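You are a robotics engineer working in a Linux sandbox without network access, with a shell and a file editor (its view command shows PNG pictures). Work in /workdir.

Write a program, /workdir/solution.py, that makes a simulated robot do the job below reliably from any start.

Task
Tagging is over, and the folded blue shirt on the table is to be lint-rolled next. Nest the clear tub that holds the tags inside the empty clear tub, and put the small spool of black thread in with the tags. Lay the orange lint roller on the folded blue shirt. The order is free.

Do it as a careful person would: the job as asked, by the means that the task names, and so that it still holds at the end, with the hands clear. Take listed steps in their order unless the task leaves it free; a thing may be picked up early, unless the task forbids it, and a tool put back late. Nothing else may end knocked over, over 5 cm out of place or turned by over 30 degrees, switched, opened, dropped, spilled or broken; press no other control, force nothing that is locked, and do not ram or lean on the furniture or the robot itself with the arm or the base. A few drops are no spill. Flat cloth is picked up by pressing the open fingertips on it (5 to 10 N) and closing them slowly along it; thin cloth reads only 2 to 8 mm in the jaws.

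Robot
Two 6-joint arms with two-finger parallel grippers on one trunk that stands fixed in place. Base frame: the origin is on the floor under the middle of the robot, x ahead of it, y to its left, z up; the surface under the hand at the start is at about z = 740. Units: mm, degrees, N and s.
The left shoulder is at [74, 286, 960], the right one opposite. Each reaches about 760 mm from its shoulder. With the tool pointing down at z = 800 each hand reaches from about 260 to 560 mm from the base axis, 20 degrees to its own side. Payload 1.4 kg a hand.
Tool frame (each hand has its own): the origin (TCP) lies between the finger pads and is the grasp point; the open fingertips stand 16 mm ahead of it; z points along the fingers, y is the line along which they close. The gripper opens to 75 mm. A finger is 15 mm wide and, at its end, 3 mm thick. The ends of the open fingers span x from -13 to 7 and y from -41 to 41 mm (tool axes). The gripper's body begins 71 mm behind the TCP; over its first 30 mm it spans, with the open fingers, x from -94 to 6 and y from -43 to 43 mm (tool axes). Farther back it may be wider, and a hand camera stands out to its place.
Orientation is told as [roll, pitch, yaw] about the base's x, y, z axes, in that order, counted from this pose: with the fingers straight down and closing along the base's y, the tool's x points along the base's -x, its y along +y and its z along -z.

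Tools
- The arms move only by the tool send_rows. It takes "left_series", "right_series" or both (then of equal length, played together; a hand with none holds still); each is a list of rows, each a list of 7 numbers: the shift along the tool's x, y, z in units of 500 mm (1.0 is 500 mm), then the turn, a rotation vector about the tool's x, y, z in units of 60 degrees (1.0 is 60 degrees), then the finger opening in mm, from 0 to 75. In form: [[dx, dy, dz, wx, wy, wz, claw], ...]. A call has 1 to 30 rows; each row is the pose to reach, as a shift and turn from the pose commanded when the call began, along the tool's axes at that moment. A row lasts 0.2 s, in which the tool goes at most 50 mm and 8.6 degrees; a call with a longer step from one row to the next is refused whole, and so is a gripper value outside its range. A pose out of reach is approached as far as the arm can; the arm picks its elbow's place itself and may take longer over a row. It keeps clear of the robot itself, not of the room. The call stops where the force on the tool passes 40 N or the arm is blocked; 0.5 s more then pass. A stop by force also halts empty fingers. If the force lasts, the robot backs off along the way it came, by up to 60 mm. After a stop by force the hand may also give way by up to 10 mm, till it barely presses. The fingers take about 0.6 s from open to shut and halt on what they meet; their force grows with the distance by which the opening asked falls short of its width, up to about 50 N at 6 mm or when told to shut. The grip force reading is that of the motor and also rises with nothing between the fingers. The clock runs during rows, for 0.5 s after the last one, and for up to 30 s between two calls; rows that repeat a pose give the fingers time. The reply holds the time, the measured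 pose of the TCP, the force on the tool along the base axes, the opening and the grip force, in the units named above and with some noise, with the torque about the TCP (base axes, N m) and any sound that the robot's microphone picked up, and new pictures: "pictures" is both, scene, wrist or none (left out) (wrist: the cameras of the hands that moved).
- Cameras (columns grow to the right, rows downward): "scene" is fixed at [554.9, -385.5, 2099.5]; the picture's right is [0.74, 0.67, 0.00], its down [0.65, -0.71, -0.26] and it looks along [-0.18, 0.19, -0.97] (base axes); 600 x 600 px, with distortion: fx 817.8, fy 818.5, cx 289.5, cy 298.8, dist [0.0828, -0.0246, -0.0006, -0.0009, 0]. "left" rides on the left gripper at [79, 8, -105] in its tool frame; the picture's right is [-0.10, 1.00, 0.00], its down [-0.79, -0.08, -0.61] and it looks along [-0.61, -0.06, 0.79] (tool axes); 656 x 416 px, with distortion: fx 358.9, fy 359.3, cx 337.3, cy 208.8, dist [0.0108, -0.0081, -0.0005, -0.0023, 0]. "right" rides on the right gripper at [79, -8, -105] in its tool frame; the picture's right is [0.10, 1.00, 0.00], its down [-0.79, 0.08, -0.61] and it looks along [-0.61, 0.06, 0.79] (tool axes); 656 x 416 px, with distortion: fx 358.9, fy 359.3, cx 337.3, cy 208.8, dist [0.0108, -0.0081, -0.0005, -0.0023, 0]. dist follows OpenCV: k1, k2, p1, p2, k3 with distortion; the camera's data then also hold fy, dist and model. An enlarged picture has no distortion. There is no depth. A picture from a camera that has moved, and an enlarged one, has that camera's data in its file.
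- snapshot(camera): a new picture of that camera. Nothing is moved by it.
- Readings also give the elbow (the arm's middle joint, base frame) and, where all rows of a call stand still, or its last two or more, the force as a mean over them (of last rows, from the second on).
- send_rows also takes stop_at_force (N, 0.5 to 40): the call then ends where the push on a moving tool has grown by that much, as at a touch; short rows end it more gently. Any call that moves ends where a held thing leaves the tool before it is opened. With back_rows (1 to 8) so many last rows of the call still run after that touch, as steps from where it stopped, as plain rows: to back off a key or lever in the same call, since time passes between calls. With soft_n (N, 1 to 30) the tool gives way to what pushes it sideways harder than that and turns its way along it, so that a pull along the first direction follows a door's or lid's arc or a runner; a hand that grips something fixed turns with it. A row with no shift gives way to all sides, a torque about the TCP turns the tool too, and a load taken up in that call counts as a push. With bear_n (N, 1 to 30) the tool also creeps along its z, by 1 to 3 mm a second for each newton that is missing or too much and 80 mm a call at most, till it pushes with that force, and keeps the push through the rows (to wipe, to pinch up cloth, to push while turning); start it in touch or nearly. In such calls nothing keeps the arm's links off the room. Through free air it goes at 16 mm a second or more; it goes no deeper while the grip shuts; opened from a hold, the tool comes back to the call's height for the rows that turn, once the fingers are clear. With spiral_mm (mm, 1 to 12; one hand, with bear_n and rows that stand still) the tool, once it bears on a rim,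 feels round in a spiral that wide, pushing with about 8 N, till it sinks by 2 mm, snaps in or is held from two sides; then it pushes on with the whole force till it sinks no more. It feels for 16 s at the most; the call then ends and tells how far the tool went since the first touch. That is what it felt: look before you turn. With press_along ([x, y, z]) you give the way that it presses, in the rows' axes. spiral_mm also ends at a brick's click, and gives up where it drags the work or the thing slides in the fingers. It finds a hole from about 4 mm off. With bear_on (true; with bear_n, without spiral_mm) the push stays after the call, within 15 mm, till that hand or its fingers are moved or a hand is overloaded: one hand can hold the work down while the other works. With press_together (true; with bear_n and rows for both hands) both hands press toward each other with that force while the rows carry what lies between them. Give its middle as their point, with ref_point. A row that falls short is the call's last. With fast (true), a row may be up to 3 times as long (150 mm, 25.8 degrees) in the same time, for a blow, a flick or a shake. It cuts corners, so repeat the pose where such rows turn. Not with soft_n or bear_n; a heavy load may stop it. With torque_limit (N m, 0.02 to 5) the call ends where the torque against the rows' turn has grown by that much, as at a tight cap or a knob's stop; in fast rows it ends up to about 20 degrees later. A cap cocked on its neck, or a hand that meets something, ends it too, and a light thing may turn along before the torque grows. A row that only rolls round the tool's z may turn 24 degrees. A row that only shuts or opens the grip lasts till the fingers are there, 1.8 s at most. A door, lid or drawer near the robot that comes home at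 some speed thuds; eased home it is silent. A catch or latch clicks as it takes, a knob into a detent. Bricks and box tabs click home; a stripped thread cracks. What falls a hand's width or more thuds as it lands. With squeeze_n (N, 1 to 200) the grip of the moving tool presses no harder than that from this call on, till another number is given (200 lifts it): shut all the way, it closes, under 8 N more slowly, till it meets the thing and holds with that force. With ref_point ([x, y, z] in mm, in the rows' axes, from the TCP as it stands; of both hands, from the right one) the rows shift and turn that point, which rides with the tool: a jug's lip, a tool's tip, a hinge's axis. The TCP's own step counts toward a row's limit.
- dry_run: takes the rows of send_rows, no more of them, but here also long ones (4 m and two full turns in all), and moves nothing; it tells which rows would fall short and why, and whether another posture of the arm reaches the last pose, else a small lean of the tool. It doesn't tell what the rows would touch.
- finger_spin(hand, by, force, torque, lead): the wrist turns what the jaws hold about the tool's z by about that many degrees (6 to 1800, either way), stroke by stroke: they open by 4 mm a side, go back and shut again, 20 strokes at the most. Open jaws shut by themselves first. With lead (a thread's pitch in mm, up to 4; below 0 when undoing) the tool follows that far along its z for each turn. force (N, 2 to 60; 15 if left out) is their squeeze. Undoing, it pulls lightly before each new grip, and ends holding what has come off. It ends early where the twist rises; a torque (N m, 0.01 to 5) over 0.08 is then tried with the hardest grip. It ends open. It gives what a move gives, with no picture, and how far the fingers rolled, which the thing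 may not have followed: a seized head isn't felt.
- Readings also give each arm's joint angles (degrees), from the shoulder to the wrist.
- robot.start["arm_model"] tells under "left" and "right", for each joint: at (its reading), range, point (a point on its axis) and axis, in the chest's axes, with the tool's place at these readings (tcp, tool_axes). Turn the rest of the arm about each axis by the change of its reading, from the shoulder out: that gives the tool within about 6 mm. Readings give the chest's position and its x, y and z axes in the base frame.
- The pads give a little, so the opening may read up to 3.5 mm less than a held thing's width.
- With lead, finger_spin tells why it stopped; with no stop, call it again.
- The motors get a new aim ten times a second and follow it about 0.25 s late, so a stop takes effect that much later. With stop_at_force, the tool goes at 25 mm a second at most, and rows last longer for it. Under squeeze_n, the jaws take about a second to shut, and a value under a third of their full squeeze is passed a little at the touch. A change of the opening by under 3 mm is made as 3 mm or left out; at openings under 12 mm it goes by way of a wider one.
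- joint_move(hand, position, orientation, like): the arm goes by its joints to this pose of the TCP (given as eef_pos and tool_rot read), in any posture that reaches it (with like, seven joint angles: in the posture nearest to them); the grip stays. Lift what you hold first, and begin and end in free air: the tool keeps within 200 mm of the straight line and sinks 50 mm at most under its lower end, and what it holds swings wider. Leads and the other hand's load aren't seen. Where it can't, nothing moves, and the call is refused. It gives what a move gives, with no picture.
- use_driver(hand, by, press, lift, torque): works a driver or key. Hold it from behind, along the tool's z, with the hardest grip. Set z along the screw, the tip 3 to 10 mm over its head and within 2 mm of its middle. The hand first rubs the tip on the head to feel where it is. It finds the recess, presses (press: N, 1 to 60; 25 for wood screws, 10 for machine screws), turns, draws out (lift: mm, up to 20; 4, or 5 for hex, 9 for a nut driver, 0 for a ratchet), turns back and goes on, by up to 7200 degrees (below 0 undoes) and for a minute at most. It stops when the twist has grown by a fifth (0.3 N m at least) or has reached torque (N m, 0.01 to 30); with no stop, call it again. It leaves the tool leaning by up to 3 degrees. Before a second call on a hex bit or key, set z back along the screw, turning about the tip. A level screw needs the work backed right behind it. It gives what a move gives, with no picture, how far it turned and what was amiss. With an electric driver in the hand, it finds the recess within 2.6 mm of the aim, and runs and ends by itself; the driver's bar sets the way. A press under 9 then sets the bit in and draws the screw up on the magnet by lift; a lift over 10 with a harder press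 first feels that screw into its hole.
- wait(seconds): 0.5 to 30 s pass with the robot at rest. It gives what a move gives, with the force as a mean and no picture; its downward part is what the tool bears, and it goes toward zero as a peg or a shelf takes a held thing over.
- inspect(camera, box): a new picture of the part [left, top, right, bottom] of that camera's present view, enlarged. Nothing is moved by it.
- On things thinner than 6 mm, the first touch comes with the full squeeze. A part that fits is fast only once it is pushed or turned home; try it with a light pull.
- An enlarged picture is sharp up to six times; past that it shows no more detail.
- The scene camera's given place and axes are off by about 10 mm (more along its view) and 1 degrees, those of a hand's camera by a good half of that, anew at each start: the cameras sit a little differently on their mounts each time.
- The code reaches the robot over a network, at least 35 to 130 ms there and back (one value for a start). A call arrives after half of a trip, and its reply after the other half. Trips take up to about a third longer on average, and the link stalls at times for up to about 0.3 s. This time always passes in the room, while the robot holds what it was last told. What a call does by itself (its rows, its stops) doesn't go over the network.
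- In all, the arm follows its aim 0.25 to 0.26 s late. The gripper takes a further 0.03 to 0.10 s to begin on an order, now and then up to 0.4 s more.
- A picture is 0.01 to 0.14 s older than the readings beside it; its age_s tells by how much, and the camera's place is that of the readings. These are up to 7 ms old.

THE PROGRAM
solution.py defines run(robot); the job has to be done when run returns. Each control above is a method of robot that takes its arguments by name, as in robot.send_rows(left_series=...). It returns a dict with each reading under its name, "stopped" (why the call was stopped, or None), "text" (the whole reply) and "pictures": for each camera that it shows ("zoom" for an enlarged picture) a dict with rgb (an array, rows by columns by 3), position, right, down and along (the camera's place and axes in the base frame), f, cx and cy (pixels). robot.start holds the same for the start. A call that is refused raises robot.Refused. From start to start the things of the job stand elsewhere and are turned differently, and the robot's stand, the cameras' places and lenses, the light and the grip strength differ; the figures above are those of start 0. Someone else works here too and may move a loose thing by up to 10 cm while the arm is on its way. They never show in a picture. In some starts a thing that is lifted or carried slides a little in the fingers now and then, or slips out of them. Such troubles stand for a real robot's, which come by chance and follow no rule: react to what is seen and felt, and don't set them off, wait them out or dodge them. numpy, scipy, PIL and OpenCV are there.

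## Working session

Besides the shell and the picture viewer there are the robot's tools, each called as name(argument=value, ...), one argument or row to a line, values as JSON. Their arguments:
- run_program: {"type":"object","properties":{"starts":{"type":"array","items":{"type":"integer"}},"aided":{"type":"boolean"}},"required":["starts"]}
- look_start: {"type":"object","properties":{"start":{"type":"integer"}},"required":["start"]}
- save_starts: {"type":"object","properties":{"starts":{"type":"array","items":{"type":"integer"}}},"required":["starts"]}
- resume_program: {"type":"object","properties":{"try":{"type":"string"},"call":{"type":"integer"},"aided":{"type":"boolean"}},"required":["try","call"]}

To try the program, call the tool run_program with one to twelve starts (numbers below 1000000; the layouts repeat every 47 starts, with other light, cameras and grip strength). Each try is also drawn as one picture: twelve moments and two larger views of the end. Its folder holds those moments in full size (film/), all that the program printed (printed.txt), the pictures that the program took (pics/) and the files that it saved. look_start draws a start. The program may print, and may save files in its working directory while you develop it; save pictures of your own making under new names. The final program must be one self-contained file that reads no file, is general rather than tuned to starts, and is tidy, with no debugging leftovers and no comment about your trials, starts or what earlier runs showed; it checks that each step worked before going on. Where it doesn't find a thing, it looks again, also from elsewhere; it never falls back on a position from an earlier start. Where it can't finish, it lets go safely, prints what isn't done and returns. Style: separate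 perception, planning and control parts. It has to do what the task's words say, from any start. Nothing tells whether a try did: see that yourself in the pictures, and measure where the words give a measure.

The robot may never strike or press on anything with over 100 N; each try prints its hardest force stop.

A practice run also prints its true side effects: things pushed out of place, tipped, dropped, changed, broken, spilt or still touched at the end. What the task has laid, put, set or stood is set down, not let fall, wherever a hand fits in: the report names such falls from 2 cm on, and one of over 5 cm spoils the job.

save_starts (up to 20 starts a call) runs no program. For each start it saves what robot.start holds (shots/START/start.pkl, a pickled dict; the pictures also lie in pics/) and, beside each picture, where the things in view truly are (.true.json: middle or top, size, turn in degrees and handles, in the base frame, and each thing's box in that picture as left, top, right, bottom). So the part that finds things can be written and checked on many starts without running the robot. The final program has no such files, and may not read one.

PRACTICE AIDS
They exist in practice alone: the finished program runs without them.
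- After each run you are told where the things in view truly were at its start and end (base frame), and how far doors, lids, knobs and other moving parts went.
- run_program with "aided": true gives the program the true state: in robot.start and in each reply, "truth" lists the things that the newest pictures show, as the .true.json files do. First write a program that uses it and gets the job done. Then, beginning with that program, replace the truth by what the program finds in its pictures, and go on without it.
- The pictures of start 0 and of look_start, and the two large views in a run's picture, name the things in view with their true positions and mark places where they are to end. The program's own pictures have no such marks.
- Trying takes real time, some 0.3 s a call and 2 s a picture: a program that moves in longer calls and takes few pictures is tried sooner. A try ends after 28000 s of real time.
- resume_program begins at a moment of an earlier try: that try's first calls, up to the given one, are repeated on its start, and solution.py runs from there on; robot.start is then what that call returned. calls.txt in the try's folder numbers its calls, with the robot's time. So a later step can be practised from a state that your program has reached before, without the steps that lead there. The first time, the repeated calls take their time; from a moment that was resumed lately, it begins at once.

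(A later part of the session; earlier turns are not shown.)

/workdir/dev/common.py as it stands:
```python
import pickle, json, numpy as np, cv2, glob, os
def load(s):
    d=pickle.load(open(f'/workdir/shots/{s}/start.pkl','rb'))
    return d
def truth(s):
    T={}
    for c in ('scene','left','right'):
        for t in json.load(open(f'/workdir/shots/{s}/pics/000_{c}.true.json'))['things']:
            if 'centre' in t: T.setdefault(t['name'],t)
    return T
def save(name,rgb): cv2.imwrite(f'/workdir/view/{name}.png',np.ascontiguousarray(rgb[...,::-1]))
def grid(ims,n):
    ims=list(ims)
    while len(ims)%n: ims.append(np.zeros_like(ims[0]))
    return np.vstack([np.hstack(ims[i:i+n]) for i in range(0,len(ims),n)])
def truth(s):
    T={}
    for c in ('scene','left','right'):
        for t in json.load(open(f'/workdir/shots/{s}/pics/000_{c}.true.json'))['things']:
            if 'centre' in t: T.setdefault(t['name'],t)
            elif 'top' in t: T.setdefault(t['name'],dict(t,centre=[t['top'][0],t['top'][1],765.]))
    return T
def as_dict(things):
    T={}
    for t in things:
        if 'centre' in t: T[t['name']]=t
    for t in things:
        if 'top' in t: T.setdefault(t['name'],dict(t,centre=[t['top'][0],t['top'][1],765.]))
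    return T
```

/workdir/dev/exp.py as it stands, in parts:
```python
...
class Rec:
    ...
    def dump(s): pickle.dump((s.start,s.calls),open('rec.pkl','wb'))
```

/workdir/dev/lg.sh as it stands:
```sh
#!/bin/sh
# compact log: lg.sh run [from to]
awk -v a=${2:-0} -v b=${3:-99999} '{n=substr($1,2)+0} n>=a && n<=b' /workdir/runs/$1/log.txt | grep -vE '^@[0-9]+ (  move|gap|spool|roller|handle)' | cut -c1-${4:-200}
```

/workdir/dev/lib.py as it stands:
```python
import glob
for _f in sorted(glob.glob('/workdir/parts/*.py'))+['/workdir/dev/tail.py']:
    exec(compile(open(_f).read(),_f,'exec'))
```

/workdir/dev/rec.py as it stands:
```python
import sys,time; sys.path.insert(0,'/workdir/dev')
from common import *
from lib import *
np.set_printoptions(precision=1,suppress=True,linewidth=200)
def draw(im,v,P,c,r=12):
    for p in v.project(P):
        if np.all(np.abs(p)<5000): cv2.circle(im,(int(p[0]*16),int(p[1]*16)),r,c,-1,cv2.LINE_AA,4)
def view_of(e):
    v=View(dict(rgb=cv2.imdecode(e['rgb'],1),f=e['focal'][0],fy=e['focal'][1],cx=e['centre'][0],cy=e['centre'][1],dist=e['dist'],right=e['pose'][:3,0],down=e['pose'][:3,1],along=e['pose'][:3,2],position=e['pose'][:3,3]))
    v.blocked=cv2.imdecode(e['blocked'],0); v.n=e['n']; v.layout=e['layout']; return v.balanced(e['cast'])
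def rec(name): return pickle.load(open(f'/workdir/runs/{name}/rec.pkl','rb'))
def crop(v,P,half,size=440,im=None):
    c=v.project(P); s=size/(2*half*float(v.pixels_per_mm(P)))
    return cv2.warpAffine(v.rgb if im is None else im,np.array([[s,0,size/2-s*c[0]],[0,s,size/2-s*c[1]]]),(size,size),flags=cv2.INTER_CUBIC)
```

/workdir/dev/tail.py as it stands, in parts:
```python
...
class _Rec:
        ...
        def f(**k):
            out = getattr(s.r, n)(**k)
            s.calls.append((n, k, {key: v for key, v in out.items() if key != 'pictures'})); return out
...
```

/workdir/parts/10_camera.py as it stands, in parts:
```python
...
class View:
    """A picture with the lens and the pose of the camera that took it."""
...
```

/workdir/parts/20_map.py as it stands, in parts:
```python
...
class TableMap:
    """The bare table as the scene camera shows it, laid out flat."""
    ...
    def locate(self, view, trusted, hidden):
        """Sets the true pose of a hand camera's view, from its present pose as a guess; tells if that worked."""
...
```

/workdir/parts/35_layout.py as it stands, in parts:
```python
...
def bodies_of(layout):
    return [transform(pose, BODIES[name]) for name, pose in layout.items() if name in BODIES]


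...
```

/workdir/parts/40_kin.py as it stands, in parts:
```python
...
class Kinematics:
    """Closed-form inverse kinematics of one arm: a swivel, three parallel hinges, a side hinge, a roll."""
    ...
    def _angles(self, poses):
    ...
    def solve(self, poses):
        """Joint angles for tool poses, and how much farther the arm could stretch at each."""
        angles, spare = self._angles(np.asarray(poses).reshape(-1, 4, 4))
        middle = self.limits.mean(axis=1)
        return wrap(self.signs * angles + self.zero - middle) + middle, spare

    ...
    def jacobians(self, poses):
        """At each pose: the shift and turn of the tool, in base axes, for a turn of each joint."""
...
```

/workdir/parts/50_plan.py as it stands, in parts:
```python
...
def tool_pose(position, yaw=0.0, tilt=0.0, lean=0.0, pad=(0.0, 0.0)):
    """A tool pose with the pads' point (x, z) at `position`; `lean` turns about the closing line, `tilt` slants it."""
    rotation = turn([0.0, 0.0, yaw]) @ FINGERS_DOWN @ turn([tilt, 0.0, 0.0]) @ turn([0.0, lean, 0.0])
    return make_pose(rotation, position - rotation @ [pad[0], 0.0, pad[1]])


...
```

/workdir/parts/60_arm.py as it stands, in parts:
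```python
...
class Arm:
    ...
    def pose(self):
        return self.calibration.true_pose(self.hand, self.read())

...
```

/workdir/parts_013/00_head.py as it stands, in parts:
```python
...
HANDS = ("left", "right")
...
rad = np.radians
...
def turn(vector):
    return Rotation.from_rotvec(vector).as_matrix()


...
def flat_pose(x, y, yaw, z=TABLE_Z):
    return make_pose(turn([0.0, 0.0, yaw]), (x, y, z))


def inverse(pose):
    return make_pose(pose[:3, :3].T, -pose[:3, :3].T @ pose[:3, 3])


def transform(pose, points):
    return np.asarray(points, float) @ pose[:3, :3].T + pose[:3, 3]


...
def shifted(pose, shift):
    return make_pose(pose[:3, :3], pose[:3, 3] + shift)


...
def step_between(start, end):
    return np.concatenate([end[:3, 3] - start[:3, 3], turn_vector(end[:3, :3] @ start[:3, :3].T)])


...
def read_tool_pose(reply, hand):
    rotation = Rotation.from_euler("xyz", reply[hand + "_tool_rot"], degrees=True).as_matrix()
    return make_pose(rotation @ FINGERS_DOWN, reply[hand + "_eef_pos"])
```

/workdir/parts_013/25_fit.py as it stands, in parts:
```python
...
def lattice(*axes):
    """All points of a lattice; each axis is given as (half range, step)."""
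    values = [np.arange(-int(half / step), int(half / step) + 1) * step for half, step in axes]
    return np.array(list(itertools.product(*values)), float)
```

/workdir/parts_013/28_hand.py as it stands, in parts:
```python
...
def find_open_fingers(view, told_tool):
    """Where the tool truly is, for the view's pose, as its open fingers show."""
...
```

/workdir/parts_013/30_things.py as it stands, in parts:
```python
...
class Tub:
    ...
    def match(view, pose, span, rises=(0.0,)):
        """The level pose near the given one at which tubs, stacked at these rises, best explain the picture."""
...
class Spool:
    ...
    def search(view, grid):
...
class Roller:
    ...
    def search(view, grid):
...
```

```bash
cd /workdir; dev/lg.sh 014_start6 30 150 190
```

```text
@30 look right 0.94 [-1.8 4.9 -3.7] 0.80 left 2.69 3
@30 confirm tag tub [-0.5 1.9 0.0] 0.50 0.83 0.73
@33 down [-0.2 -0.7 -2.2] 24.4 (0.60 0.60 3.6)
@46 tubs (((empty tub) [510.0 96.5] 0.96 1.00) ((tag tub) [338.0 -124.5] 0.95 0.92) ((empty tub tag tub) [338.5 -124.0] 0.84 0.94) ((empty tub) [193.0 339.5] 0.80 0.29))
@46 layout {empty tub: [509.3 110.0 740.0], tag tub: [341.3 -114.1 740.0], spool: [341.6 -114.6 769.3], roller: [520.2 -328.4 740.0], shirt: [390.7 -532.3]} (True False False)
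@46 plan tag tub left Nesting False 0.08 5.5 tilt 13.0 [279.0 -113.3 789.1] [510.0 96.5 760.5] (864.0 866.0 866.0 866.0 866.0)
@49 look left 0.91 [3.8 -6.4 1.7] 1.53 left 1.94 2
@49 confirm empty tub [-0.8 2.4 0.0] 0.50 0.97 0.54
@49 plan tag tub left Nesting False 0.08 5.5 tilt 13.0 [279.0 -113.3 789.1] [508.5 98.5 760.5] (864.0 866.0 866.0 866.0 866.0)
@52 look left 0.86 [3.2 9.1 -2.0] 0.73 left 3.8 3
@52 confirm tag tub [-0.5 5.6 0.0] 0.50 0.92 0.58
@56 look left 0.82 [3.0 4.0 -0.3] 0.34 left 1.76 4
@56 confirm tag tub [1.4 -3.3 0.0] 1.00 0.95 0.52
@63 look left None [0.0 0.0 0.0] 0.00 left 0.00 4
@63 held [0.1 1.1 0.1] [0.4 -0.5 0.2] 0.95 0.45
@64 lookout [120.0 90.0 12.0]
@68 look left None [0.0 0.0 0.0] 0.00 left 0.00 4
@68 held [0.2 0.8 -0.0] [-1.6 -0.6 0.1] 0.91 0.45
@68 confirm empty tub [8.2 8.8 0.0] 0.00 0.95 0.58
@71 look left None [0.0 0.0 0.0] 0.00 left 0.00 4
@71 held [0.0 0.4 0.1] [-2.6 -1.0 0.3] 1.00 0.45
@75 down [3.5 2.4 1.8] 5.3 (0.60 -1.50 2.50)
@77 look left None [0.0 0.0 0.0] 0.00 left 0.00 4
@77 held [0.2 1.1 -0.0] [1.4 -1.5 0.1] 0.95 0.44
@77 seated [6.5 4.5 7.2] 5.3
@80 look left None [0.0 0.0 0.0] 0.00 left 0.00 4
@80 held [0.4 1.0 0.1] [1.2 -1.6 0.2] 0.94 0.44
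@81 lookout [120.0 90.0 12.0]
@85 look left None [0.0 0.0 0.0] 0.00 left 0.00 4
@85 held [0.3 1.1 0.1] [1.0 -1.5 0.1] 0.99 0.44
@85 confirm empty tub [6.5 6.8 0.0] 0.00 0.78 0.60
@85 tubs (((empty tub) [517.5 118.0] 0.78 0.60))
@86 look scene
@86 confirm empty tub [1.3 -8.9 0.0] 0.50 0.93 0.69
@89 look left None [0.0 0.0 0.0] 0.00 left 0.00 4
@89 held [0.3 0.5 -0.0] [0.5 -1.3 -0.0] 0.95 0.44
@92 down [10.2 -8.7 10.5] 5.3 (-0.30 1.90 5.1)
@93 down [10.0 -5.8 8.4] 5.3 (-1.70 1.90 6.9)
@95 look left None [0.0 0.0 0.0] 0.00 left 0.00 4
@95 held [-0.7 0.3 -0.2] [1.0 2.7 0.2] 0.91 0.43
@95 seated [13.8 -9.9 10.4] 6.7
@98 look left None [0.0 0.0 0.0] 0.00 left 0.00 4
@98 held [-0.5 0.2 -0.0] [0.9 2.6 0.2] 0.85 0.43
@99 lookout [120.0 120.0 12.0]
@103 look left None [0.0 0.0 0.0] 0.00 left 0.00 4
@103 held [-0.4 1.1 -0.1] [1.1 2.3 0.3] 0.98 0.43
@103 confirm empty tub [5.3 -14.3 0.0] 1.50 0.44 0.38
@103 tubs (((empty tub) [539.0 94.5] 0.86 0.33))
@104 look scene
@104 confirm empty tub [5.8 -12.9 0.0] 0.00 0.96 0.77
@107 look left None [0.0 0.0 0.0] 0.00 left 0.00 4
@107 held [-0.2 0.8 -0.1] [-1.6 2.1 0.2] 0.92 0.45
@109 down [3.5 -2.6 4.8] 5.3 (1.70 -0.30 3.3)
@110 down [3.4 -1.5 2.4] 5.3 (-1.10 1.80 3.9)
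@112 look left None [0.0 0.0 0.0] 0.00 left 0.00 4
@112 held [-0.9 0.1 -0.1] [-1.4 4.6 0.2] 0.94 0.44
@112 seated [5.7 -3.1 3.3] 3.1
@125 tubs (((tag tub) [534.0 86.0] 0.76 1.00) ((empty tub tag tub) [534.5 85.0] 0.82 1.00) ((empty tub) [193.5 360.5] 0.88 0.27) ((empty tub) [178.0 -576.5] 0.82 0.29))
@125 pair [538.1 78.2 767.1] 8.5 0.95 1.00 [533.0 86.0] 0.95 1.00
@125 layout {empty tub: [532.5 99.9 740.0], tag tub: [537.7 92.2 767.1], spool: [532.2 107.0 794.4], roller: [518.6 -328.4 740.0], shirt: [390.7 -532.3]} (True False False)
@125 plan tag tub left Nesting False 0.01 5.5 tilt 17.5 [478.2 62.2 813.6] [533.0 86.0 760.5] (893.0)
@128 look left 0.91 [2.6 -8.9 2.7] 0.83 left 2.82 5
@128 confirm tag tub [0.4 1.2 -1.6] 6.0 0.95 0.56
@132 look left 0.88 [1.7 -1.1 1.1] 0.38 left 1.18 6
@132 confirm tag tub [0.5 -6.8 -2.9] 1.13 0.94 0.58
@135 look left 0.87 [0.9 0.1 0.4] 0.22 left 0.71 7
@135 confirm tag tub [-2.5 5.9 4.6] 4.2 0.94 0.54
@138 look left 0.90 [-0.5 -1.5 -0.7] 0.20 left 1.34 7
@138 confirm tag tub [-0.1 5.2 3.7] 4.4 0.94 0.54
@145 look left None [0.0 0.0 0.0] 0.00 left 0.00 7
@145 held [0.0 -0.2 -0.8] [0.0 -1.0 -0.1] 0.98 0.44
@146 lookout [120.0 150.0 12.0]
@150 look left None [0.0 0.0 0.0] 0.00 left 0.00 7
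@150 held [0.1 0.3 -2.2] [0.9 -0.7 -0.2] 0.99 0.44
@150 confirm empty tub [5.9 4.0 0.0] 0.50 0.96 0.54
```

```bash
cd /workdir && dev/lg.sh 014_start11 40 115 190; echo; dev/lg.sh 014_start20 85 160 190
```

```text
@49 tubs (((empty tub) [375.0 148.5] 0.93 0.90) ((tag tub) [351.5 -202.0] 0.90 0.67) ((empty tub tag tub) [352.0 -201.0] 0.71 0.67))
@49 layout {empty tub: [394.1 170.2 740.0], tag tub: [367.5 -180.1 740.0], spool: [362.1 -177.7 769.3], roller: [633.1 -227.3 740.0], shirt: [446.2 -552.4]} (True False False)
@49 plan tag tub right Nesting False 1.49 5.5 tilt 27.1 [292.4 -212.7 789.6] [375.0 148.5 760.5] (864.0 865.0 866.0 866.0 866.0 866.0)
@52 look right 0.88 [4.8 -4.2 -4.7] 0.62 left 1.21 4
@52 confirm empty tub [1.4 0.5 0.0] 0.50 0.96 0.60
@52 plan tag tub right Nesting False 1.49 5.5 tilt 27.1 [292.4 -212.7 789.6] [373.5 148.5 760.5] (864.0 865.0 866.0 866.0 866.0 866.0)
@55 look right 0.00 [0.0 0.0 0.0] 0.00 left 0.00 5
@55 confirm tag tub [-0.2 9.1 0.0] 1.50 0.92 0.38
@59 look right 0.00 [0.0 0.0 0.0] 0.00 left 0.00 6
@59 confirm tag tub [-0.3 2.0 0.0] 0.00 0.88 0.38
@67 look right None [0.0 0.0 0.0] 0.00 left 0.00 6
@67 held [-1.2 -0.5 -0.4] [-0.7 -0.3 -0.7] 0.76 0.41
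@68 lookout [120.0 -150.0 12.0]
@72 look right None [0.0 0.0 0.0] 0.00 left 0.00 6
@72 held [-2.0 -0.2 -0.3] [-0.3 -0.4 -0.8] 0.77 0.41
@72 confirm empty tub [0.0 -1.6 0.0] 1.00 0.89 0.52
@75 look right None [0.0 0.0 0.0] 0.00 left 0.00 6
@75 held [-1.9 -0.5 0.4] [-0.1 -0.5 -1.3] 0.80 0.41
@79 down [0.9 0.2 6.2] 5.3 (-0.10 1.30 4.7)
@80 down [2.3 0.5 2.7] 5.3 (-2.90 -7.2 3.6)
@82 look right None [0.0 0.0 0.0] 0.00 left 0.00 6
@82 held [-1.1 -1.3 1.2] [-0.8 -4.5 -1.0] 0.89 0.42
@82 seated [1.3 -3.0 5.2] 3.9
@85 look right None [0.0 0.0 0.0] 0.00 left 0.00 6
@85 held [-0.1 -1.8 0.3] [-0.9 -4.7 -0.8] 0.90 0.42
@86 lookout [120.0 -150.0 12.0]
@90 look right None [0.0 0.0 0.0] 0.00 left 0.00 6
@90 held [-0.2 -2.2 0.9] [-0.3 -4.7 -0.9] 0.88 0.41
@90 confirm empty tub [0.9 8.2 0.0] 0.00 0.88 0.58
@93 look right None [0.0 0.0 0.0] 0.00 left 0.00 6
@93 held [-0.5 -2.2 1.1] [-0.3 -4.5 -0.8] 0.87 0.42
@97 down [3.0 -2.9 4.6] 5.3 (-0.40 0.40 3.0)
@98 down [1.3 -0.8 2.1] 5.3 (-0.90 -1.60 5.0)
@100 look right None [0.0 0.0 0.0] 0.00 left 0.00 6
@100 held [-0.8 -2.5 1.9] [-3.7 -6.0 -0.1] 0.90 0.41
@100 seated [3.2 -4.7 6.9] 4.6
@103 look right None [0.0 0.0 0.0] 0.00 left 0.00 6
@103 held [-0.8 -2.1 0.4] [-3.1 -5.7 -0.2] 0.90 0.41
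@104 lookout [120.0 -150.0 12.0]
@108 look right None [0.0 0.0 0.0] 0.00 left 0.00 6
@108 held [-1.9 -2.6 0.9] [-2.6 -5.8 0.1] 0.85 0.41
@108 confirm empty tub [-1.0 7.6 0.0] 1.00 0.81 0.54
@111 look right None [0.0 0.0 0.0] 0.00 left 0.00 6
@111 held [-1.2 -2.6 1.7] [-0.3 -5.9 -0.4] 0.91 0.41
@114 down [-0.9 3.2 0.2] 5.3 (1.20 -0.80 2.00)

@91 tubs (((empty tub tag tub) [482.5 266.5] 0.92 0.77))
@91 pair [481.8 265.1 757.3] 1.27 0.95 0.79 [483.3 266.5] 0.95 0.77
@91 layout {empty tub: [493.0 246.6 740.0], tag tub: [493.0 246.6 756.0], spool: [495.1 258.6 785.3], roller: [610.9 -217.3 740.0], shirt: [458.6 -410.7]} (True True False)
@91 plan roller right Move False 0.68 26.0 tilt 12.0 [506.5 -167.0 766.5] [542.3 -425.4 744.0] (799.0 799.0 799.0 799.0)
@94 look right 0.92 [-1.9 1.2 0.6] 0.40 left 1.08 4
@94 confirm roller [-1.1 -0.2 0.0] 0.23 0.83 1.00
@98 look right 0.86 [-0.9 1.4 0.2] 0.12 left 0.97 5
@98 confirm roller [-2.1 0.9 0.0] 6.3 0.40 1.00
@105 look right 0.81 [-0.5 -0.4 -0.6] 0.21 left 0.57 5
@108 down [24.4 -6.1 12.8] 24.8 (-0.90 2.10 5.3)
@109 down [24.2 -6.0 10.6] 24.8 (-0.60 1.60 6.6)
@122 tubs (((empty tub tag tub) [482.5 266.5] 0.92 0.77))
@122 pair [481.9 265.6 756.3] 1.09 0.95 0.79 [483.3 266.5] 0.95 0.77
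@122 layout {empty tub: [493.0 246.6 740.0], tag tub: [493.0 246.6 756.0], spool: [495.1 258.6 785.3], roller: [565.1 -445.6 740.0], shirt: [423.6 -451.4]} (True True False)
@122 plan roller right Move False 1.86 26.0 tilt 12.0 [462.3 -408.6 766.5] [478.8 -406.7 744.0] (799.0 799.0 799.0 799.0)
@125 look right 0.92 [-1.3 2.4 -0.1] 0.42 left 1.50 6
@125 confirm roller [-0.8 2.7 0.0] 0.48 0.88 1.00
@129 look right 0.90 [-0.5 1.4 0.5] 0.34 left 0.99 7
@129 confirm roller [0.2 -0.7 0.0] 0.34 0.71 1.00
@136 look right 0.84 [-1.3 -1.8 -0.4] 0.48 left 1.86 7
@141 down [3.1 3.1 1.5] 24.8 (-1.00 -0.10 3.6)
@154 tubs (((empty tub tag tub) [482.5 266.5] 0.92 0.77))
@154 pair [481.7 265.2 756.8] 1.34 0.95 0.79 [483.3 266.4] 0.95 0.77
@154 layout {empty tub: [493.0 246.6 740.0], tag tub: [493.0 246.6 756.0], spool: [495.1 258.6 785.3], roller: [481.8 -418.8 740.0], shirt: [431.3 -450.5]} (True True True)
```

```bash
cd /workdir/dev && cat > t56.py <<'E'
# register every recorded look (also with a tub held) -> obs.pkl ; for runs >= 014
from rec import *
import re,glob,io,contextlib,os
from multiprocessing import Pool
def one(name):
    st,calls,LOG=rec(name); E=[e for e in LOG if e['kind']=='layout']; txt=open(f'/workdir/runs/{name}/log.txt').read()
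    b=re.search(r'platform \[(\S+) (\S+)\] (\S+)',txt).groups()
    L=[l for l in txt.splitlines() if re.match(r'@\d+ look (left|right|scene)',l)]; K=[e for e in LOG if e['kind']=='look']; out=[]; cur=None
    shifts={h:[] for h in HANDS}
    for e,l in zip(K,L):
        h=l.split()[2]
        if h=='scene': continue
        s=([x for x in E if x['n']<=e['n']] or E)[-1]
        if s is not cur: cur=s; lay={k:p for k,p in s['layout'].items() if k!='shirt'}; T=TableMap(view_of(s),bodies_of(lay))
        told=inverse(View(st['pictures'][h]).read_pose)@read_tool_pose(st,h)
        first=not(calls[e['n']-1][0]=='snapshot' and calls[e['n']-1][1]['camera']==h)
        r=st if first else next(r for n,k,r in calls[:e['n']][::-1] if h+'_eef_pos' in r)
        read=e['read_pose']@told; gap=r[h+'_finger_gap']; v=view_of(e)
        if gap>74.5:
            w=view_of(e); w.blocked[:]=0; w.pose=e['read_pose']; f=find_open_fingers(w,read)
            if f.share>0.75: shifts[h].append((inverse(w.pose)@f.pose)[:3,3]-told[:3,3])
        hid=bodies_of(lay)
        if gap<11:
            tool=v.pose@told; hid=hid+[transform(tool,lattice((110,110),(130,130),(0,1))+[0,0,z]) for z in (0,)] if False else hid
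        model=v.pose; ok=T.locate(v,True,hid)
        out.append(dict(name=name,h=h,n=e['n'],gap=gap,read=read,cam=v.pose if ok else None,model=model,agree=getattr(v,'agreement',0),told=told,joints=r[h+'_joint angles'],base=flat_pose(float(b[0]),float(b[1]),rad(float(b[2])),0.)))
    for o in out: o['mount']=shifted(o['told'],np.median(shifts[o['h']],axis=0) if shifts[o['h']] else 0.)
    return out
if __name__=='__main__':
    O=pickle.load(open('obs.pkl','rb')) if os.path.exists('obs.pkl') else []
    names=[d.split('/')[-1] for d in sorted(glob.glob('/workdir/runs/0*')) if d.split('/')[-1]>='014' and os.path.exists(d+'/rec.pkl')]
    O+=sum(Pool(2).map(one,[n for n in names if n not in {o['name'] for o in O}]),[]); pickle.dump(O,open('obs.pkl','wb'))
E
time python3 t56.py; cat > t57.py <<'E'
from rec import *
O=pickle.load(open('obs.pkl','rb'))
np.set_printoptions(precision=1,formatter={'float':lambda x:'%5.1f'%x})
for a in sys.argv[1:]:
    name,h=a.split(':'); st=rec(name)[0]; K=Kinematics(st,h)
    for o in O:
        if o['name']==name and o['h']==h and o['cam'] is not None:
            print('%3d'%o['n'],'gap %2d agree %.2f'%(o['gap'],o['agree']),'res',step_between(o['model']@o['mount'],o['cam']@o['mount'])*[1,1,1,57.3,57.3,57.3],'raw',step_between(o['read'],inverse(o['base'])@o['cam']@o['mount'])*[1,1,1,57.3,57.3,57.3],o['read'][:3,3].round().astype(int),np.degrees(K._angles(o['read'][None])[0][0]).round().astype(int))
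E
python3 t57.py 014_start6:left 014_start11:right
```

```text
 11 gap 75 agree 0.90 res [  0.6  -0.0   0.5   0.1   0.1  -0.0] raw [  7.4  22.8   0.4   5.0   3.8   2.2] [276 -25 987] [-51 -59  49  97  -1 -51]
 49 gap 75 agree 0.91 res [  1.2  -0.9   1.3  -0.2   0.2  -0.0] raw [  1.4  21.5  -3.2   3.2   4.8   2.1] [443  52 897] [-39 -51  59  69   9  34]
 52 gap 75 agree 0.85 res [  1.3   3.5  -0.8   0.3   0.2  -0.0] raw [ 14.4  31.2  -6.4   5.9   2.3   2.1] [ 257 -124  887] [-72 -48  56  69  10  35]
 56 gap 75 agree 0.82 res [  1.2   1.2   0.2   0.1   0.0   0.0] raw [ 16.4  32.3  -6.3   6.0   2.2   2.2] [ 255 -134  853] [-73 -44  58  64  11  34]
 71 gap  5 agree 0.83 res [  6.0  -9.5   3.4  -1.0  -0.4   0.0] raw [  3.1  21.2  -3.4   2.7   4.7   2.1] [460  68 868] [-37 -50  64  61  11  36]
 77 gap  5 agree 0.64 res [  8.0 -10.3   0.2  -0.7   1.8  -0.0] raw [  4.5  21.1  -7.6   3.0   6.9   2.0] [465  70 819] [-38 -47  71  49  14  37]
 80 gap  5 agree 0.81 res [  4.4  -9.3   1.4  -0.7  -0.1  -0.0] raw [  1.4  21.5  -5.8   2.9   5.0   2.1] [463  72 859] [-37 -50  67  58  13  37]
 89 gap  5 agree 0.82 res [  4.0  -8.7   1.8  -0.7   0.0   0.0] raw [  1.1  22.3  -5.2   3.0   5.1   2.1] [464  60 868] [-37 -48  60  64   9  37]
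 95 gap  5 agree 0.61 res [  9.3  -9.9   0.2  -1.2   2.4   0.1] raw [  6.2  21.9  -8.5   2.4   7.5   2.1] [476  54 826] [-37 -45  66  52  10  37]
 98 gap  5 agree 0.80 res [  3.3  -9.6   1.7  -0.7  -0.0  -0.1] raw [  0.5  21.5  -6.4   2.9   5.1   2.0] [472  58 865] [-37 -48  62  60   9  37]
107 gap  5 agree 0.81 res [ 10.2 -13.4   9.6  -1.7  -1.6   0.1] raw [  8.0  18.4   3.8   2.0   3.4   2.2] [474  48 866] [-38 -40  46  73  11  36]
112 gap  5 agree 0.83 res [  5.0  -9.5   4.7  -0.6  -0.4  -0.0] raw [  2.5  22.8  -2.5   3.2   4.6   2.1] [478  47 819] [-39 -39  57  59  14  35]
128 gap 75 agree 0.91 res [  0.5  -2.4   1.3  -0.4   0.1  -0.1] raw [  1.3  21.5  -7.3   2.9   5.1   1.9] [461  46 905] [-38 -57  67  57   7  36]
132 gap 75 agree 0.88 res [  1.0  -0.0   0.7  -0.2  -0.0   0.1] raw [  3.0  23.8  -5.5   3.1   4.7   2.1] [457  42 872] [-41 -50  64  58  14  32]
135 gap 75 agree 0.87 res [  0.7   0.2   0.3  -0.1   0.0   0.1] raw [  3.2  24.2  -6.0   3.2   4.8   2.1] [461  34 866] [-41 -49  63  57  14  31]
138 gap 75 agree 0.90 res [ -0.4  -1.1  -0.6  -0.0   0.1  -0.1] raw [  1.0  21.9  -7.1   3.1   5.0   1.9] [458  49 874] [-39 -52  66  57  10  34]
145 gap  4 agree 0.88 res [  0.7   0.2  -0.3  -0.1   0.1   0.1] raw [  0.8  22.6  -7.8   2.7   5.4   2.1] [473  60 854] [-35 -51  69  52   5  39]
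150 gap  4 agree 0.64 res [ -7.9  -2.1   1.1  -0.8  -1.2   0.1] raw [-13.2  15.4  -7.2   0.0   4.8   2.1] [598 211 908] [-15 -33  24  81   6  59]
153 gap  4 agree 0.89 res [  1.0  -0.4   0.7  -0.1  -0.0   0.1] raw [  1.2  22.5  -3.9   2.9   5.0   2.2] [480  60 889] [-36 -44  48  73   9  38]
157 gap  4 agree 0.88 res [  1.4  -1.5   2.1   0.1  -0.0  -0.0] raw [  1.2  21.7  -2.9   3.1   5.0   2.1] [480  62 813] [-36 -40  59  58  10  38]
 11 gap 74 agree 0.85 res [  0.6  -0.5   0.3   0.1   0.0   0.1] raw [  0.1   4.5   5.6   1.0   2.8   4.8] [ 324 -319  983] [ -4 -83  82  90   0  -4]
 14 gap 74 agree 0.83 res [ -0.5  -2.5   1.8   0.4   0.4   0.2] raw [ -1.4   1.0   7.0   1.4   3.3   5.1] [ 331 -321  875] [ -4 -79 103  63  -1   1]
 18 gap 74 agree 0.74 res [ -0.1  -0.6   0.8   0.1   0.2  -0.1] raw [ -1.3   1.2   6.5   1.3   3.5   4.7] [ 327 -317  821] [ -3 -73 109  51  -1   2]
 27 gap 24 agree 0.58 res [  0.0  -0.4   0.7   0.3   0.2   0.0] raw [ -1.2   1.0   5.6   1.4   3.4   4.9] [ 327 -317  794] [ -3 -70 112  44  -1   2]
 32 gap 24 agree 0.93 res [  1.5  -0.6  -0.5  -0.1   0.1  -0.2] raw [ -0.9  -2.8   4.0  -0.2   3.6   4.6] [ 338 -182  850] [ 19 -72  99  59  -2  32]
 52 gap 74 agree 0.87 res [  0.1  -0.6  -1.1  -0.0  -0.2  -0.0] raw [  7.8  -9.6  -8.7  -5.0   0.4   4.7] [311 175 894] [ 66 -44  50  56 -11  -4]
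 72 gap  5 agree 0.61 res [  1.3  -0.6  -1.0  -0.0   0.3   0.5] raw [  5.3  -7.5  -6.7  -3.7   1.7   5.3] [447  44 877] [ 44 -50  63  48   0 -24]
 75 gap  5 agree 0.86 res [  2.9  -1.2  -0.8  -0.2   0.0  -0.2] raw [ 10.5 -11.3  -9.1  -5.1   0.6   4.5] [327 202 873] [ 65 -34  36  59 -10  -6]
 82 gap  5 agree 0.73 res [  1.6  -0.4  -0.1  -0.1  -0.2  -0.1] raw [  9.4 -10.9  -8.7  -5.1   0.3   4.6] [331 203 822] [ 65 -32  45  48 -11  -7]
 85 gap  5 agree 0.84 res [  0.3  -0.0  -1.7  -0.3   0.0   0.0] raw [  8.0 -10.0 -10.1  -5.2   0.6   4.8] [329 200 862] [ 65 -35  40  56 -10  -7]
 93 gap  5 agree 0.87 res [  2.6  -1.8  -1.5  -0.1  -0.0  -0.2] raw [ 10.5 -10.9 -10.1  -5.0   0.2   4.5] [324 190 871] [ 65 -43  53  46  -8  -7]
100 gap  5 agree 0.81 res [  3.0  -2.1   0.1  -0.1  -0.3  -0.3] raw [ 11.0 -11.8  -8.8  -5.2  -0.1   4.3] [327 192 821] [ 65 -39  58  37 -10  -7]
103 gap  5 agree 0.84 res [  1.6  -1.7  -2.1  -0.2   0.0  -0.2] raw [  9.4 -10.9 -10.7  -5.2   0.3   4.5] [326 190 860] [ 65 -42  54  45 -10  -8]
108 gap  5 agree 0.43 res [  0.5   2.5  -1.9  -0.6   0.1  -0.2] raw [  4.6  -3.8  -7.7  -4.1   1.0   4.5] [445  34 875] [ 41 -55  72  40   6 -27]
111 gap  5 agree 0.89 res [  2.3  -2.2  -0.8  -0.2   0.0  -0.2] raw [ 10.1 -11.1  -9.4  -4.9   0.1   4.5] [324 183 871] [ 63 -45  57  44  -5  -8]
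116 gap  5 agree 0.85 res [  2.7  -2.0  -1.3   0.0  -0.1  -0.3] raw [ 10.7 -11.3 -10.4  -4.9  -0.2   4.3] [324 187 819] [ 64 -42  64  32  -7  -8]
132 gap 74 agree 0.93 res [  1.1   1.9  -0.8  -0.1  -0.0   0.2] raw [  3.7   3.0  -5.1  -2.9   3.2   5.1] [ 604 -133  897] [ 23 -36  36  66  -7 -67]
136 gap 74 agree 0.92 res [  0.8   0.9  -0.2  -0.1  -0.0   0.2] raw [  4.0   2.2  -4.3  -2.9   3.2   5.2] [ 605 -137  830] [ 23 -34  47  52  -8 -67]
145 gap 26 agree 0.86 res [  0.9  -0.8  -1.6  -0.1   0.0   0.1] raw [  3.7  -0.3  -6.4  -2.7   3.4   5.1] [ 622 -136  795] [ 22 -25  37  55  -7 -68]
real	0m35.208s
user	0m53.033s
sys	0m3.609s
```

```bash
cd /workdir/dev && cat > t58.py <<'E'
from rec import *
import re
O=pickle.load(open('replay.pkl','rb'))
np.set_printoptions(precision=1,formatter={'float':lambda x:'%5.1f'%x})
for a in sys.argv[1:]:
    name,h=a.split(':'); st=rec(name)[0]; K=Kinematics(st,h); b=re.search(r'platform \[(\S+) (\S+)\] (\S+)',open(f'/workdir/runs/{name}/log.txt').read()).groups()
    B=flat_pose(float(b[0]),float(b[1]),rad(float(b[2])),0.); print(a,b,K.base)
    for o in O:
        if o['name']==name and o['h']==h and o['obs'] is not None and o['n']<200:
            q=K._angles(o['read'][None])[0][0]; R=turn([0,0,-q[0]]); e=step_between(o['read'],inverse(B)@o['obs'])
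            print('%3d'%o['n'],'gap %2d'%o['gap'],'xyz',e[:3],'oaz',R@e[:3],np.degrees(R@e[3:]),'at',o['read'][:3,3].round().astype(int),np.degrees(q).round().astype(int))
E
python3 t58.py 013_start6:left 013_start6:right
```

```text
013_start6:left ('-1.1', '-4.3', '-1.03') [ 60.2 300.0]
 11 gap 75 xyz [  7.2  22.7   0.3] oaz [-13.2  19.8   0.3] [  0.2   6.3   2.2] at [276 -25 987] [-51 -59  49  97  -1 -51]
 44 gap 75 xyz [ 16.1  24.6   0.1] oaz [-18.5  22.9   0.1] [ -0.2   4.6   2.0] at [ 255 -133  896] [-72 -47  52  71  10  35]
 47 gap 75 xyz [ 13.1  32.1  -8.9] oaz [-25.9  23.2  -8.9] [ -0.3   6.5   2.0] at [ 256 -116  882] [-70 -55  68  59   6  37]
 50 gap 75 xyz [ 15.0  32.9  -8.9] oaz [-26.0  25.1  -8.9] [ -0.4   6.5   2.1] at [ 255 -122  856] [-71 -54  74  50   6  38]
 72 gap  5 xyz [  1.1  22.1  -7.5] oaz [-12.0  18.5  -7.5] [ -0.4   5.5   1.8] at [446  92 838] [-36 -61  92  33  11  39]
 74 gap  5 xyz [  0.2  20.7 -10.1] oaz [-11.9  16.9 -10.1] [ -1.0   5.8   1.9] at [444  94 878] [-36 -66  88  41  10  40]
128 gap 75 xyz [ -2.7  10.3   1.2] oaz [ -5.1   9.4   1.2] [ -0.5   5.9   2.5] at [321 228 923] [-13 -86  99  70  -2  -4]
130 gap 75 xyz [ -2.9   8.5   0.8] oaz [ -4.5   7.8   0.8] [ -0.5   5.8   2.1] at [453 219 922] [-11 -56  60  80  -1   1]
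132 gap 75 xyz [  9.7  18.3   7.5] oaz [ -7.4  19.3   7.5] [  0.1   4.6   2.3] at [241  85 931] [-49 -83  94  73  -1  -3]
134 gap 75 xyz [  5.4  23.3   1.4] oaz [-13.6  19.6   1.4] [  0.1   6.1   2.1] at [331  -4 924] [-48 -54  56  83  -1  -1]
136 gap 75 xyz [  0.5  -9.4   1.5] oaz [ -3.7  -8.7   1.5] [ -0.7   5.9   2.1] at [298 419 918] [ 26 -84  98  71   0   4]
138 gap 75 xyz [  0.9  -9.0   1.3] oaz [ -3.1  -8.5   1.3] [ -0.9   6.1   2.3] at [420 476 924] [ 26 -56  59  81   0   3]
185 gap 75 xyz [ -2.2   8.6   1.8] oaz [ -3.9   8.0   1.8] [ -0.5   5.7   2.5] at [321 244 928] [-12 -85  97  73  -1  -1]
187 gap 75 xyz [ -2.7  10.0   1.2] oaz [ -4.6   9.3   1.2] [ -0.6   5.7   2.4] at [454 221 926] [-11 -56  58  82   0   0]
189 gap 75 xyz [ 10.3  18.3   7.7] oaz [ -7.1  19.8   7.7] [ -0.1   4.4   2.1] at [239  88 930] [-49 -84  95  73  -1  -3]
191 gap 75 xyz [  5.8  23.5   1.4] oaz [-13.6  20.1   1.4] [ -0.0   6.1   2.2] at [331  -3 924] [-48 -54  56  83   0  -1]
193 gap 75 xyz [  0.3  -9.2   1.2] oaz [ -3.8  -8.3   1.2] [ -0.7   5.9   2.2] at [298 419 922] [ 26 -85  98  72   0   3]
195 gap 75 xyz [  0.2  -8.4  -0.2] oaz [ -3.5  -7.7  -0.2] [ -0.9   6.2   2.2] at [421 476 927] [ 25 -56  58  82   0   2]
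013_start6:right ('-1.1', '-4.3', '-1.03') [ 60.0 -300.0]
 11 gap 75 xyz [ -1.5  -3.7   5.8] oaz [ -0.3  -4.0   5.8] [ -0.3  -3.2   0.5] at [ 303 -390 1006] [-17 -83  78  96   0 -18]
 13 gap 75 xyz [ -0.5  -3.9   3.6] oaz [  0.7  -3.9   3.6] [ -0.2  -3.3   0.4] at [ 302 -391  881] [-18 -74  97  73   0 -17]
 16 gap 75 xyz [ -0.9  -3.9   3.6] oaz [  0.4  -3.9   3.6] [ -0.4  -3.2   0.5] at [ 288 -391  820] [-19 -72 109  56   0 -19]
 22 gap 26 xyz [ -0.8  -4.6   3.8] oaz [  0.7  -4.6   3.8] [ -0.4  -3.1   0.4] at [ 294 -391  794] [-18 -68 111  50   1 -19]
 26 gap 26 xyz [ -0.7   7.0   1.9] oaz [  3.2   6.3   1.9] [ -1.3  -3.2   0.3] at [ 307 -113  846] [ 33 -64  90  68   0  33]
115 gap 74 xyz [  0.2   2.9   3.9] oaz [  0.7   2.8   3.9] [ -0.9  -3.4   0.4] at [ 323 -254  933] [  9 -77  88  83   1  -1]
117 gap 74 xyz [  0.1   3.2   3.1] oaz [  0.6   3.1   3.1] [ -0.9  -3.4   0.4] at [ 452 -231  925] [  9 -46  44  96   1   0]
119 gap 74 xyz [ -2.2   9.0   1.6] oaz [  4.7   8.0   1.6] [ -1.1  -3.0   0.4] at [ 245 -117  927] [ 44 -77  90  83   1  -1]
121 gap 74 xyz [ -3.3  11.6   0.0] oaz [  5.7  10.6   0.0] [ -1.3  -3.1   0.5] at [338 -23 919] [ 44 -46  45  96   1   0]
123 gap 74 xyz [ -1.9  -5.0   4.9] oaz [  0.4  -5.3   4.9] [ -0.5  -3.0   0.5] at [ 301 -409  936] [-25 -79  89  82   0   1]
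125 gap 74 xyz [ -1.2  -6.8   2.7] oaz [  1.8  -6.6   2.7] [ -0.0  -3.1   0.6] at [ 420 -464  926] [-25 -48  46  94   0   1]
141 gap 74 xyz [  0.4   6.8   4.7] oaz [  1.8   6.5   4.7] [ -0.9  -3.1   0.7] at [ 513 -240  870] [ 13 -39  42  90   1 -78]
144 gap 74 xyz [  1.0   4.4   5.0] oaz [  1.9   4.1   5.0] [ -0.9  -3.0   0.6] at [ 514 -244  823] [ 12 -37  49  81   1 -78]
172 gap 74 xyz [ -0.0   2.8   3.8] oaz [  0.4   2.8   3.8] [ -0.8  -3.2   0.3] at [ 320 -255  930] [  9 -78  90  81   1   0]
174 gap 74 xyz [ -0.2   4.7   2.7] oaz [  0.6   4.7   2.7] [ -0.9  -3.4   0.6] at [ 451 -233  925] [  9 -47  45  95   1   0]
176 gap 74 xyz [ -2.6   9.0   1.8] oaz [  4.3   8.4   1.8] [ -1.1  -3.1   0.5] at [ 248 -121  928] [ 43 -79  91  81   1  -1]
178 gap 74 xyz [ -2.5  11.0   1.0] oaz [  5.8   9.7   1.0] [ -1.3  -3.0   0.4] at [342 -27 925] [ 44 -48  47  94   1  -1]
180 gap 74 xyz [ -1.5  -5.2   4.7] oaz [  0.9  -5.4   4.7] [ -0.6  -3.2   0.6] at [ 301 -409  929] [-25 -78  90  81   0   1]
182 gap 74 xyz [ -1.1  -7.3   2.6] oaz [  2.1  -7.1   2.6] [  0.0  -3.1   0.8] at [ 421 -465  927] [-25 -47  45  95   0   1]
198 gap 74 xyz [ -0.5   8.3   4.8] oaz [  2.3   7.9   4.8] [ -1.0  -3.1   0.8] at [ 506 -185  870] [ 19 -36  37  92   1 -74]
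```

```bash
cd /workdir/dev && cat > t59.py <<'E'
# marginal likelihood of calibration models on all located views
from rec import *
import re
from scipy.optimize import minimize
O=[o for o in pickle.load(open('replay.pkl','rb')) if o['obs'] is not None and o['agree']>0.72 and o['gap']>11]
O+=[dict(o,obs=o['cam']@o['mount']) for o in pickle.load(open('obs.pkl','rb')) if o['cam'] is not None and o['agree']>0.75 and o['gap']>11]
D=[]
for name in sorted({o['name'] for o in O}):
    st=rec(name)[0]; b=re.search(r'platform \[(\S+) (\S+)\] (\S+)',open(f'/workdir/runs/{name}/log.txt').read()).groups()
    B=flat_pose(float(b[0]),float(b[1]),rad(float(b[2])),0.); K={h:Kinematics(st,h) for h in HANDS}; d={}
    for h in HANDS:
        S=[o for o in O if o['name']==name and o['h']==h][:14]
        if S:
            R=np.array([o['read'] for o in S]); d[h]=dict(R=R,J=K[h].jacobians(R),E=np.array([step_between(o['read'],inverse(B)@o['obs']) for o in S]),n=[o['n'] for o in S],K=K[h])
    D.append((name,d))
pickle.dump(D,open('cal.pkl','wb'))
E
python3 t59.py; cat > t60.py <<'E'
from rec import *
from scipy.optimize import minimize
D=pickle.load(open('cal.pkl','rb'))
M=np.array([450,0,740.])
def design(d,p):
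    rows=[];E=[]
    for k,h in enumerate(HANDS):
        if h not in d: continue
        x=d[h]; R=x['R']; S=np.zeros((len(R),6,7+2*15)); arms=R[:,:3,3]-M
        S[:,:,:6]=np.eye(6); S[:,:3,3:6]=np.cross(arms[:,None],np.eye(3)); S[:,:3,6]=arms
        own=S[:,:,7+15*k:]; own[:,:,:6]=x['J']; own[:,:3,6:9]=own[:,3:,9:12]=R[:,:3,:3]; own[:,:3,12:15]=np.eye(3)
        if p.get('tie'):
            s=1 if h=='left' else -1; q=tool_pose(np.array([p['x'],s*p['y'],p['z']])); own[:,:3,:6]-=p['tie']*x['K'].jacobians(q[None])[0,:3]
        rows.append(S);E.append(x['E'])
    return np.concatenate(rows),np.concatenate(E)
def spreads(p):
    a=np.concatenate([rad([p['j%d'%i] for i in range(6)]),[p['tp']]*3,rad([p['tr']]*3),[p['sx'],p['sy'],p['sz']]])
    return np.concatenate([[p['mx'],p['my'],p['mz']],rad([p['mt'],p['mt'],p['myaw']]),[p['ms']],a,a]),np.concatenate([[p['np']]*2,[p['nz']],rad([p['nr'],p['nr'],p['ny']])])
W={}
def nll(p,upd=False):
    sp,no=spreads(p); t=0; res=[]
    for name,d in D:
        S,E=design(d,p); w=W.get(name,np.ones(len(E))); 
        A=(S*sp/no[:,None]*np.sqrt(w)[:,None,None]).reshape(-1,len(sp)); y=(E/no*np.sqrt(w)[:,None]).ravel()
        H=A.T@A+np.eye(len(sp)); v=np.linalg.solve(H,A.T@y)
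        t+=0.5*(y@y-v@H@v+np.linalg.slogdet(H)[1])+(w>0).sum()*np.log(no).sum()
        r=E-S@(v*sp); res.append(r)
        if upd: W[name]=(np.mean((r/np.concatenate([[1.5]*3,rad([.25]*3)]))**2,axis=1)<3).astype(float)
    return (t,np.concatenate(res)) if upd else t
P=dict(j0=1.5,j1=1.3,j2=1.3,j3=2.7,j4=1.5,j5=2.2,tp=2,tr=.5,sx=15,sy=10,sz=5,mx=5,my=7,mz=2,mt=.3,myaw=.5,ms=.005,np=1.2,nz=1.2,nr=.2,ny=.15)
for _ in range(3): t,r=nll(P,True)
print('kept',sum(w.sum() for w in W.values()),len(r))
def opt(p,lin=()):
    ks=[k for k in p if k!='tie' or 'tie' in lin]
    f=lambda x:dict(p,**{k:(p[k]+xi*(0.3 if k=='tie' else 100) if k in lin else p[k]*np.exp(xi)) for k,xi in zip(ks,x)})
    o=minimize(lambda x:nll(f(x)),np.zeros(len(ks)),method='L-BFGS-B',bounds=[(-3,3)]*len(ks),options=dict(maxiter=40)); q=f(o.x); print(round(o.fun,1),{k:round(float(v),3) for k,v in q.items()},flush=True); return q
if __name__=='__main__':
    if sys.argv[1]=='a':
        print(nll(dict(P,sx=.01,sy=.01,sz=.01)),nll(P)); opt(P)
    else: opt(dict(P,tie=1.,x=320.,y=300.,z=950.,sx=4,sy=4,sz=4),('tie','x','y','z'))
E
export OMP_NUM_THREADS=1 OPENBLAS_NUM_THREADS=1; (python3 t60.py a & python3 t60.py b; wait)
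```

```text
kept 345.0 352
-3442.920119212392 -3607.9940084769582
-3820.1 {'j0': 0.424, 'j1': 0.961, 'j2': 0.487, 'j3': 2.897, 'j4': 1.314, 'j5': 2.299, 'tp': 1.879, 'tr': 0.448, 'sx': 12.708, 'sy': 2.841, 'sz': 2.756, 'mx': 1.201, 'my': 1.449, 'mz': 6.602, 'mt': 0.594, 'myaw': 0.025, 'ms': 0.003, 'np': 0.842, 'nz': 0.783, 'nr': 0.169, 'ny': 0.158}
kept 345.0 352
-4004.0 {'j0': 0.351, 'j1': 1.105, 'j2': 0.396, 'j3': 2.918, 'j4': 1.32, 'j5': 2.297, 'tp': 1.52, 'tr': 0.424, 'sx': 0.272, 'sy': 1.68, 'sz': 1.202, 'mx': 0.256, 'my': 1.191, 'mz': 1.039, 'mt': 0.642, 'myaw': 0.05, 'ms': 0.002, 'np': 0.87, 'nz': 0.78, 'nr': 0.174, 'ny': 0.156, 'tie': 0.97, 'x': 533.577, 'y': 304.621, 'z': 809.469}
```

```bash
cd /workdir/dev && cat > t61.py <<'E'
import t60
from t60 import *
def design2(d,p):
    rows=[];E=[]
    for k,h in enumerate(HANDS):
        if h not in d: continue
        x=d[h]; R=x['R']; S=np.zeros((len(R),6,7+2*21)); arms=R[:,:3,3]-M
        S[:,:,:6]=np.eye(6); S[:,:3,3:6]=np.cross(arms[:,None],np.eye(3)); S[:,:3,6]=arms
        own=S[:,:,7+21*k:]; own[:,:,:6]=x['J']; own[:,:3,6:9]=own[:,3:,9:12]=R[:,:3,:3]; own[:,:3,12:15]=np.eye(3)
        s=1 if h=='left' else -1; q=tool_pose(np.array([p['x'],s*p['y'],p['z']])); J0=x['K'].jacobians(q[None])[0]; own[:,:3,:6]-=J0[:3]
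        own[:,3:,15:18]=np.eye(3); own[:,:3,15:18]=np.cross((R[:,:3,3]-q[:3,3])[:,None],np.eye(3))
        if 'q' not in x: x['q']=x['K']._angles(R)[0]
        a=x['q']; a0=x['K']._angles(q[None])[0]
        g=lambda a:np.stack([np.cos(a[:,1])+0.7*np.cos(a[:,1]+a[:,2]),np.cos(a[:,1]+a[:,2]),np.cos(a[:,1:4].sum(1))],1)
        own[:,:,18:21]=x['J'][:,:,1:4]*(g(a)-g(a0))[:,None]
        rows.append(S);E.append(x['E'])
    return np.concatenate(rows),np.concatenate(E)
def spreads2(p):
    a=np.concatenate([rad([p['j%d'%i] for i in range(6)]),[p['tp'],p['tp'],p['tz']],rad([p['tr']]*3),[p['sx'],p['sy'],p['sz']],rad([p['at'],p['at'],p['ay'],p['g1'],p['g2'],p['g3']])])
    return np.concatenate([[p['mx'],p['my'],p['mz']],rad([p['mt'],p['mt'],p['myaw']]),[p['ms']],a,a]),np.concatenate([[p['np']]*2,[p['nz']],rad([p['nr'],p['nr'],p['ny']])])
t60.design=design2; t60.spreads=spreads2
Q={'j0': 0.351, 'j1': 1.105, 'j2': 0.396, 'j3': 2.918, 'j4': 1.32, 'j5': 2.297, 'tp': 1.52,'tz':1.5, 'tr': 0.424, 'sx': 0.5, 'sy': 1.68, 'sz': 1.202, 'mx': 0.5, 'my': 1.191, 'mz': 1.039, 'mt': 0.642, 'myaw': 0.05, 'ms': 0.002, 'np': 0.87, 'nz': 0.78, 'nr': 0.174, 'ny': 0.156, 'x': 533.577, 'y': 304.621, 'z': 809.469,'at':.3,'ay':.1,'g1':.5,'g2':.5,'g3':.5}
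for _ in range(3): t,r=nll(Q,True)
print(t,sum(w.sum() for w in W.values()))
q=opt(Q,('x','y','z'))
sp,no=spreads2(q); V=[]
for name,d in D:
    S,E=design2(d,q); w=W[name]; A=(S*sp/no[:,None]*np.sqrt(w)[:,None,None]).reshape(-1,len(sp)); y=(E/no*np.sqrt(w)[:,None]).ravel(); V.append(np.linalg.solve(A.T@A+np.eye(len(sp)),A.T@y))
V=np.array(V); np.set_printoptions(precision=2); print('map mean',V[:,:7].mean(0)); print('left mean',V[:,7:28].mean(0)); print('right mean',V[:,28:].mean(0))
E
export OMP_NUM_THREADS=1 OPENBLAS_NUM_THREADS=1; time python3 t61.py
```

```text
kept 345.0 352
-4126.144324293402 345.0
-4227.7 {'j0': 0.335, 'j1': 0.676, 'j2': 0.339, 'j3': 2.998, 'j4': 1.269, 'j5': 2.314, 'tp': 0.706, 'tz': 3.473, 'tr': 0.351, 'sx': 0.264, 'sy': 0.974, 'sz': 0.303, 'mx': 0.399, 'my': 1.375, 'mz': 1.516, 'mt': 0.536, 'myaw': 0.091, 'ms': 0.003, 'np': 0.797, 'nz': 0.628, 'nr': 0.119, 'ny': 0.158, 'x': 429.056, 'y': 294.71, 'z': 765.7, 'at': 0.251, 'ay': 0.099, 'g1': 0.511, 'g2': 0.295, 'g3': 1.085}
map mean [ 0.09  0.49  0.36 -0.24 -1.16  0.07  0.71]
left mean [-0.16  0.38  0.26  0.23 -0.22 -0.05  0.01  0.2  -0.83 -0.05 -0.19  0.01  0.05  0.28  0.05  0.25 -0.18  0.05  0.57 -0.05  0.61]
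right mean [ 0.41  0.88  0.23  0.24 -0.15 -0.61 -0.09 -0.24 -0.77 -0.09 -0.08  0.02  0.01  0.07  0.02 -0.47 -0.41  0.12  0.73 -0.16  0.3 ]
real	0m35.157s
user	0m35.077s
sys	0m0.032s
```

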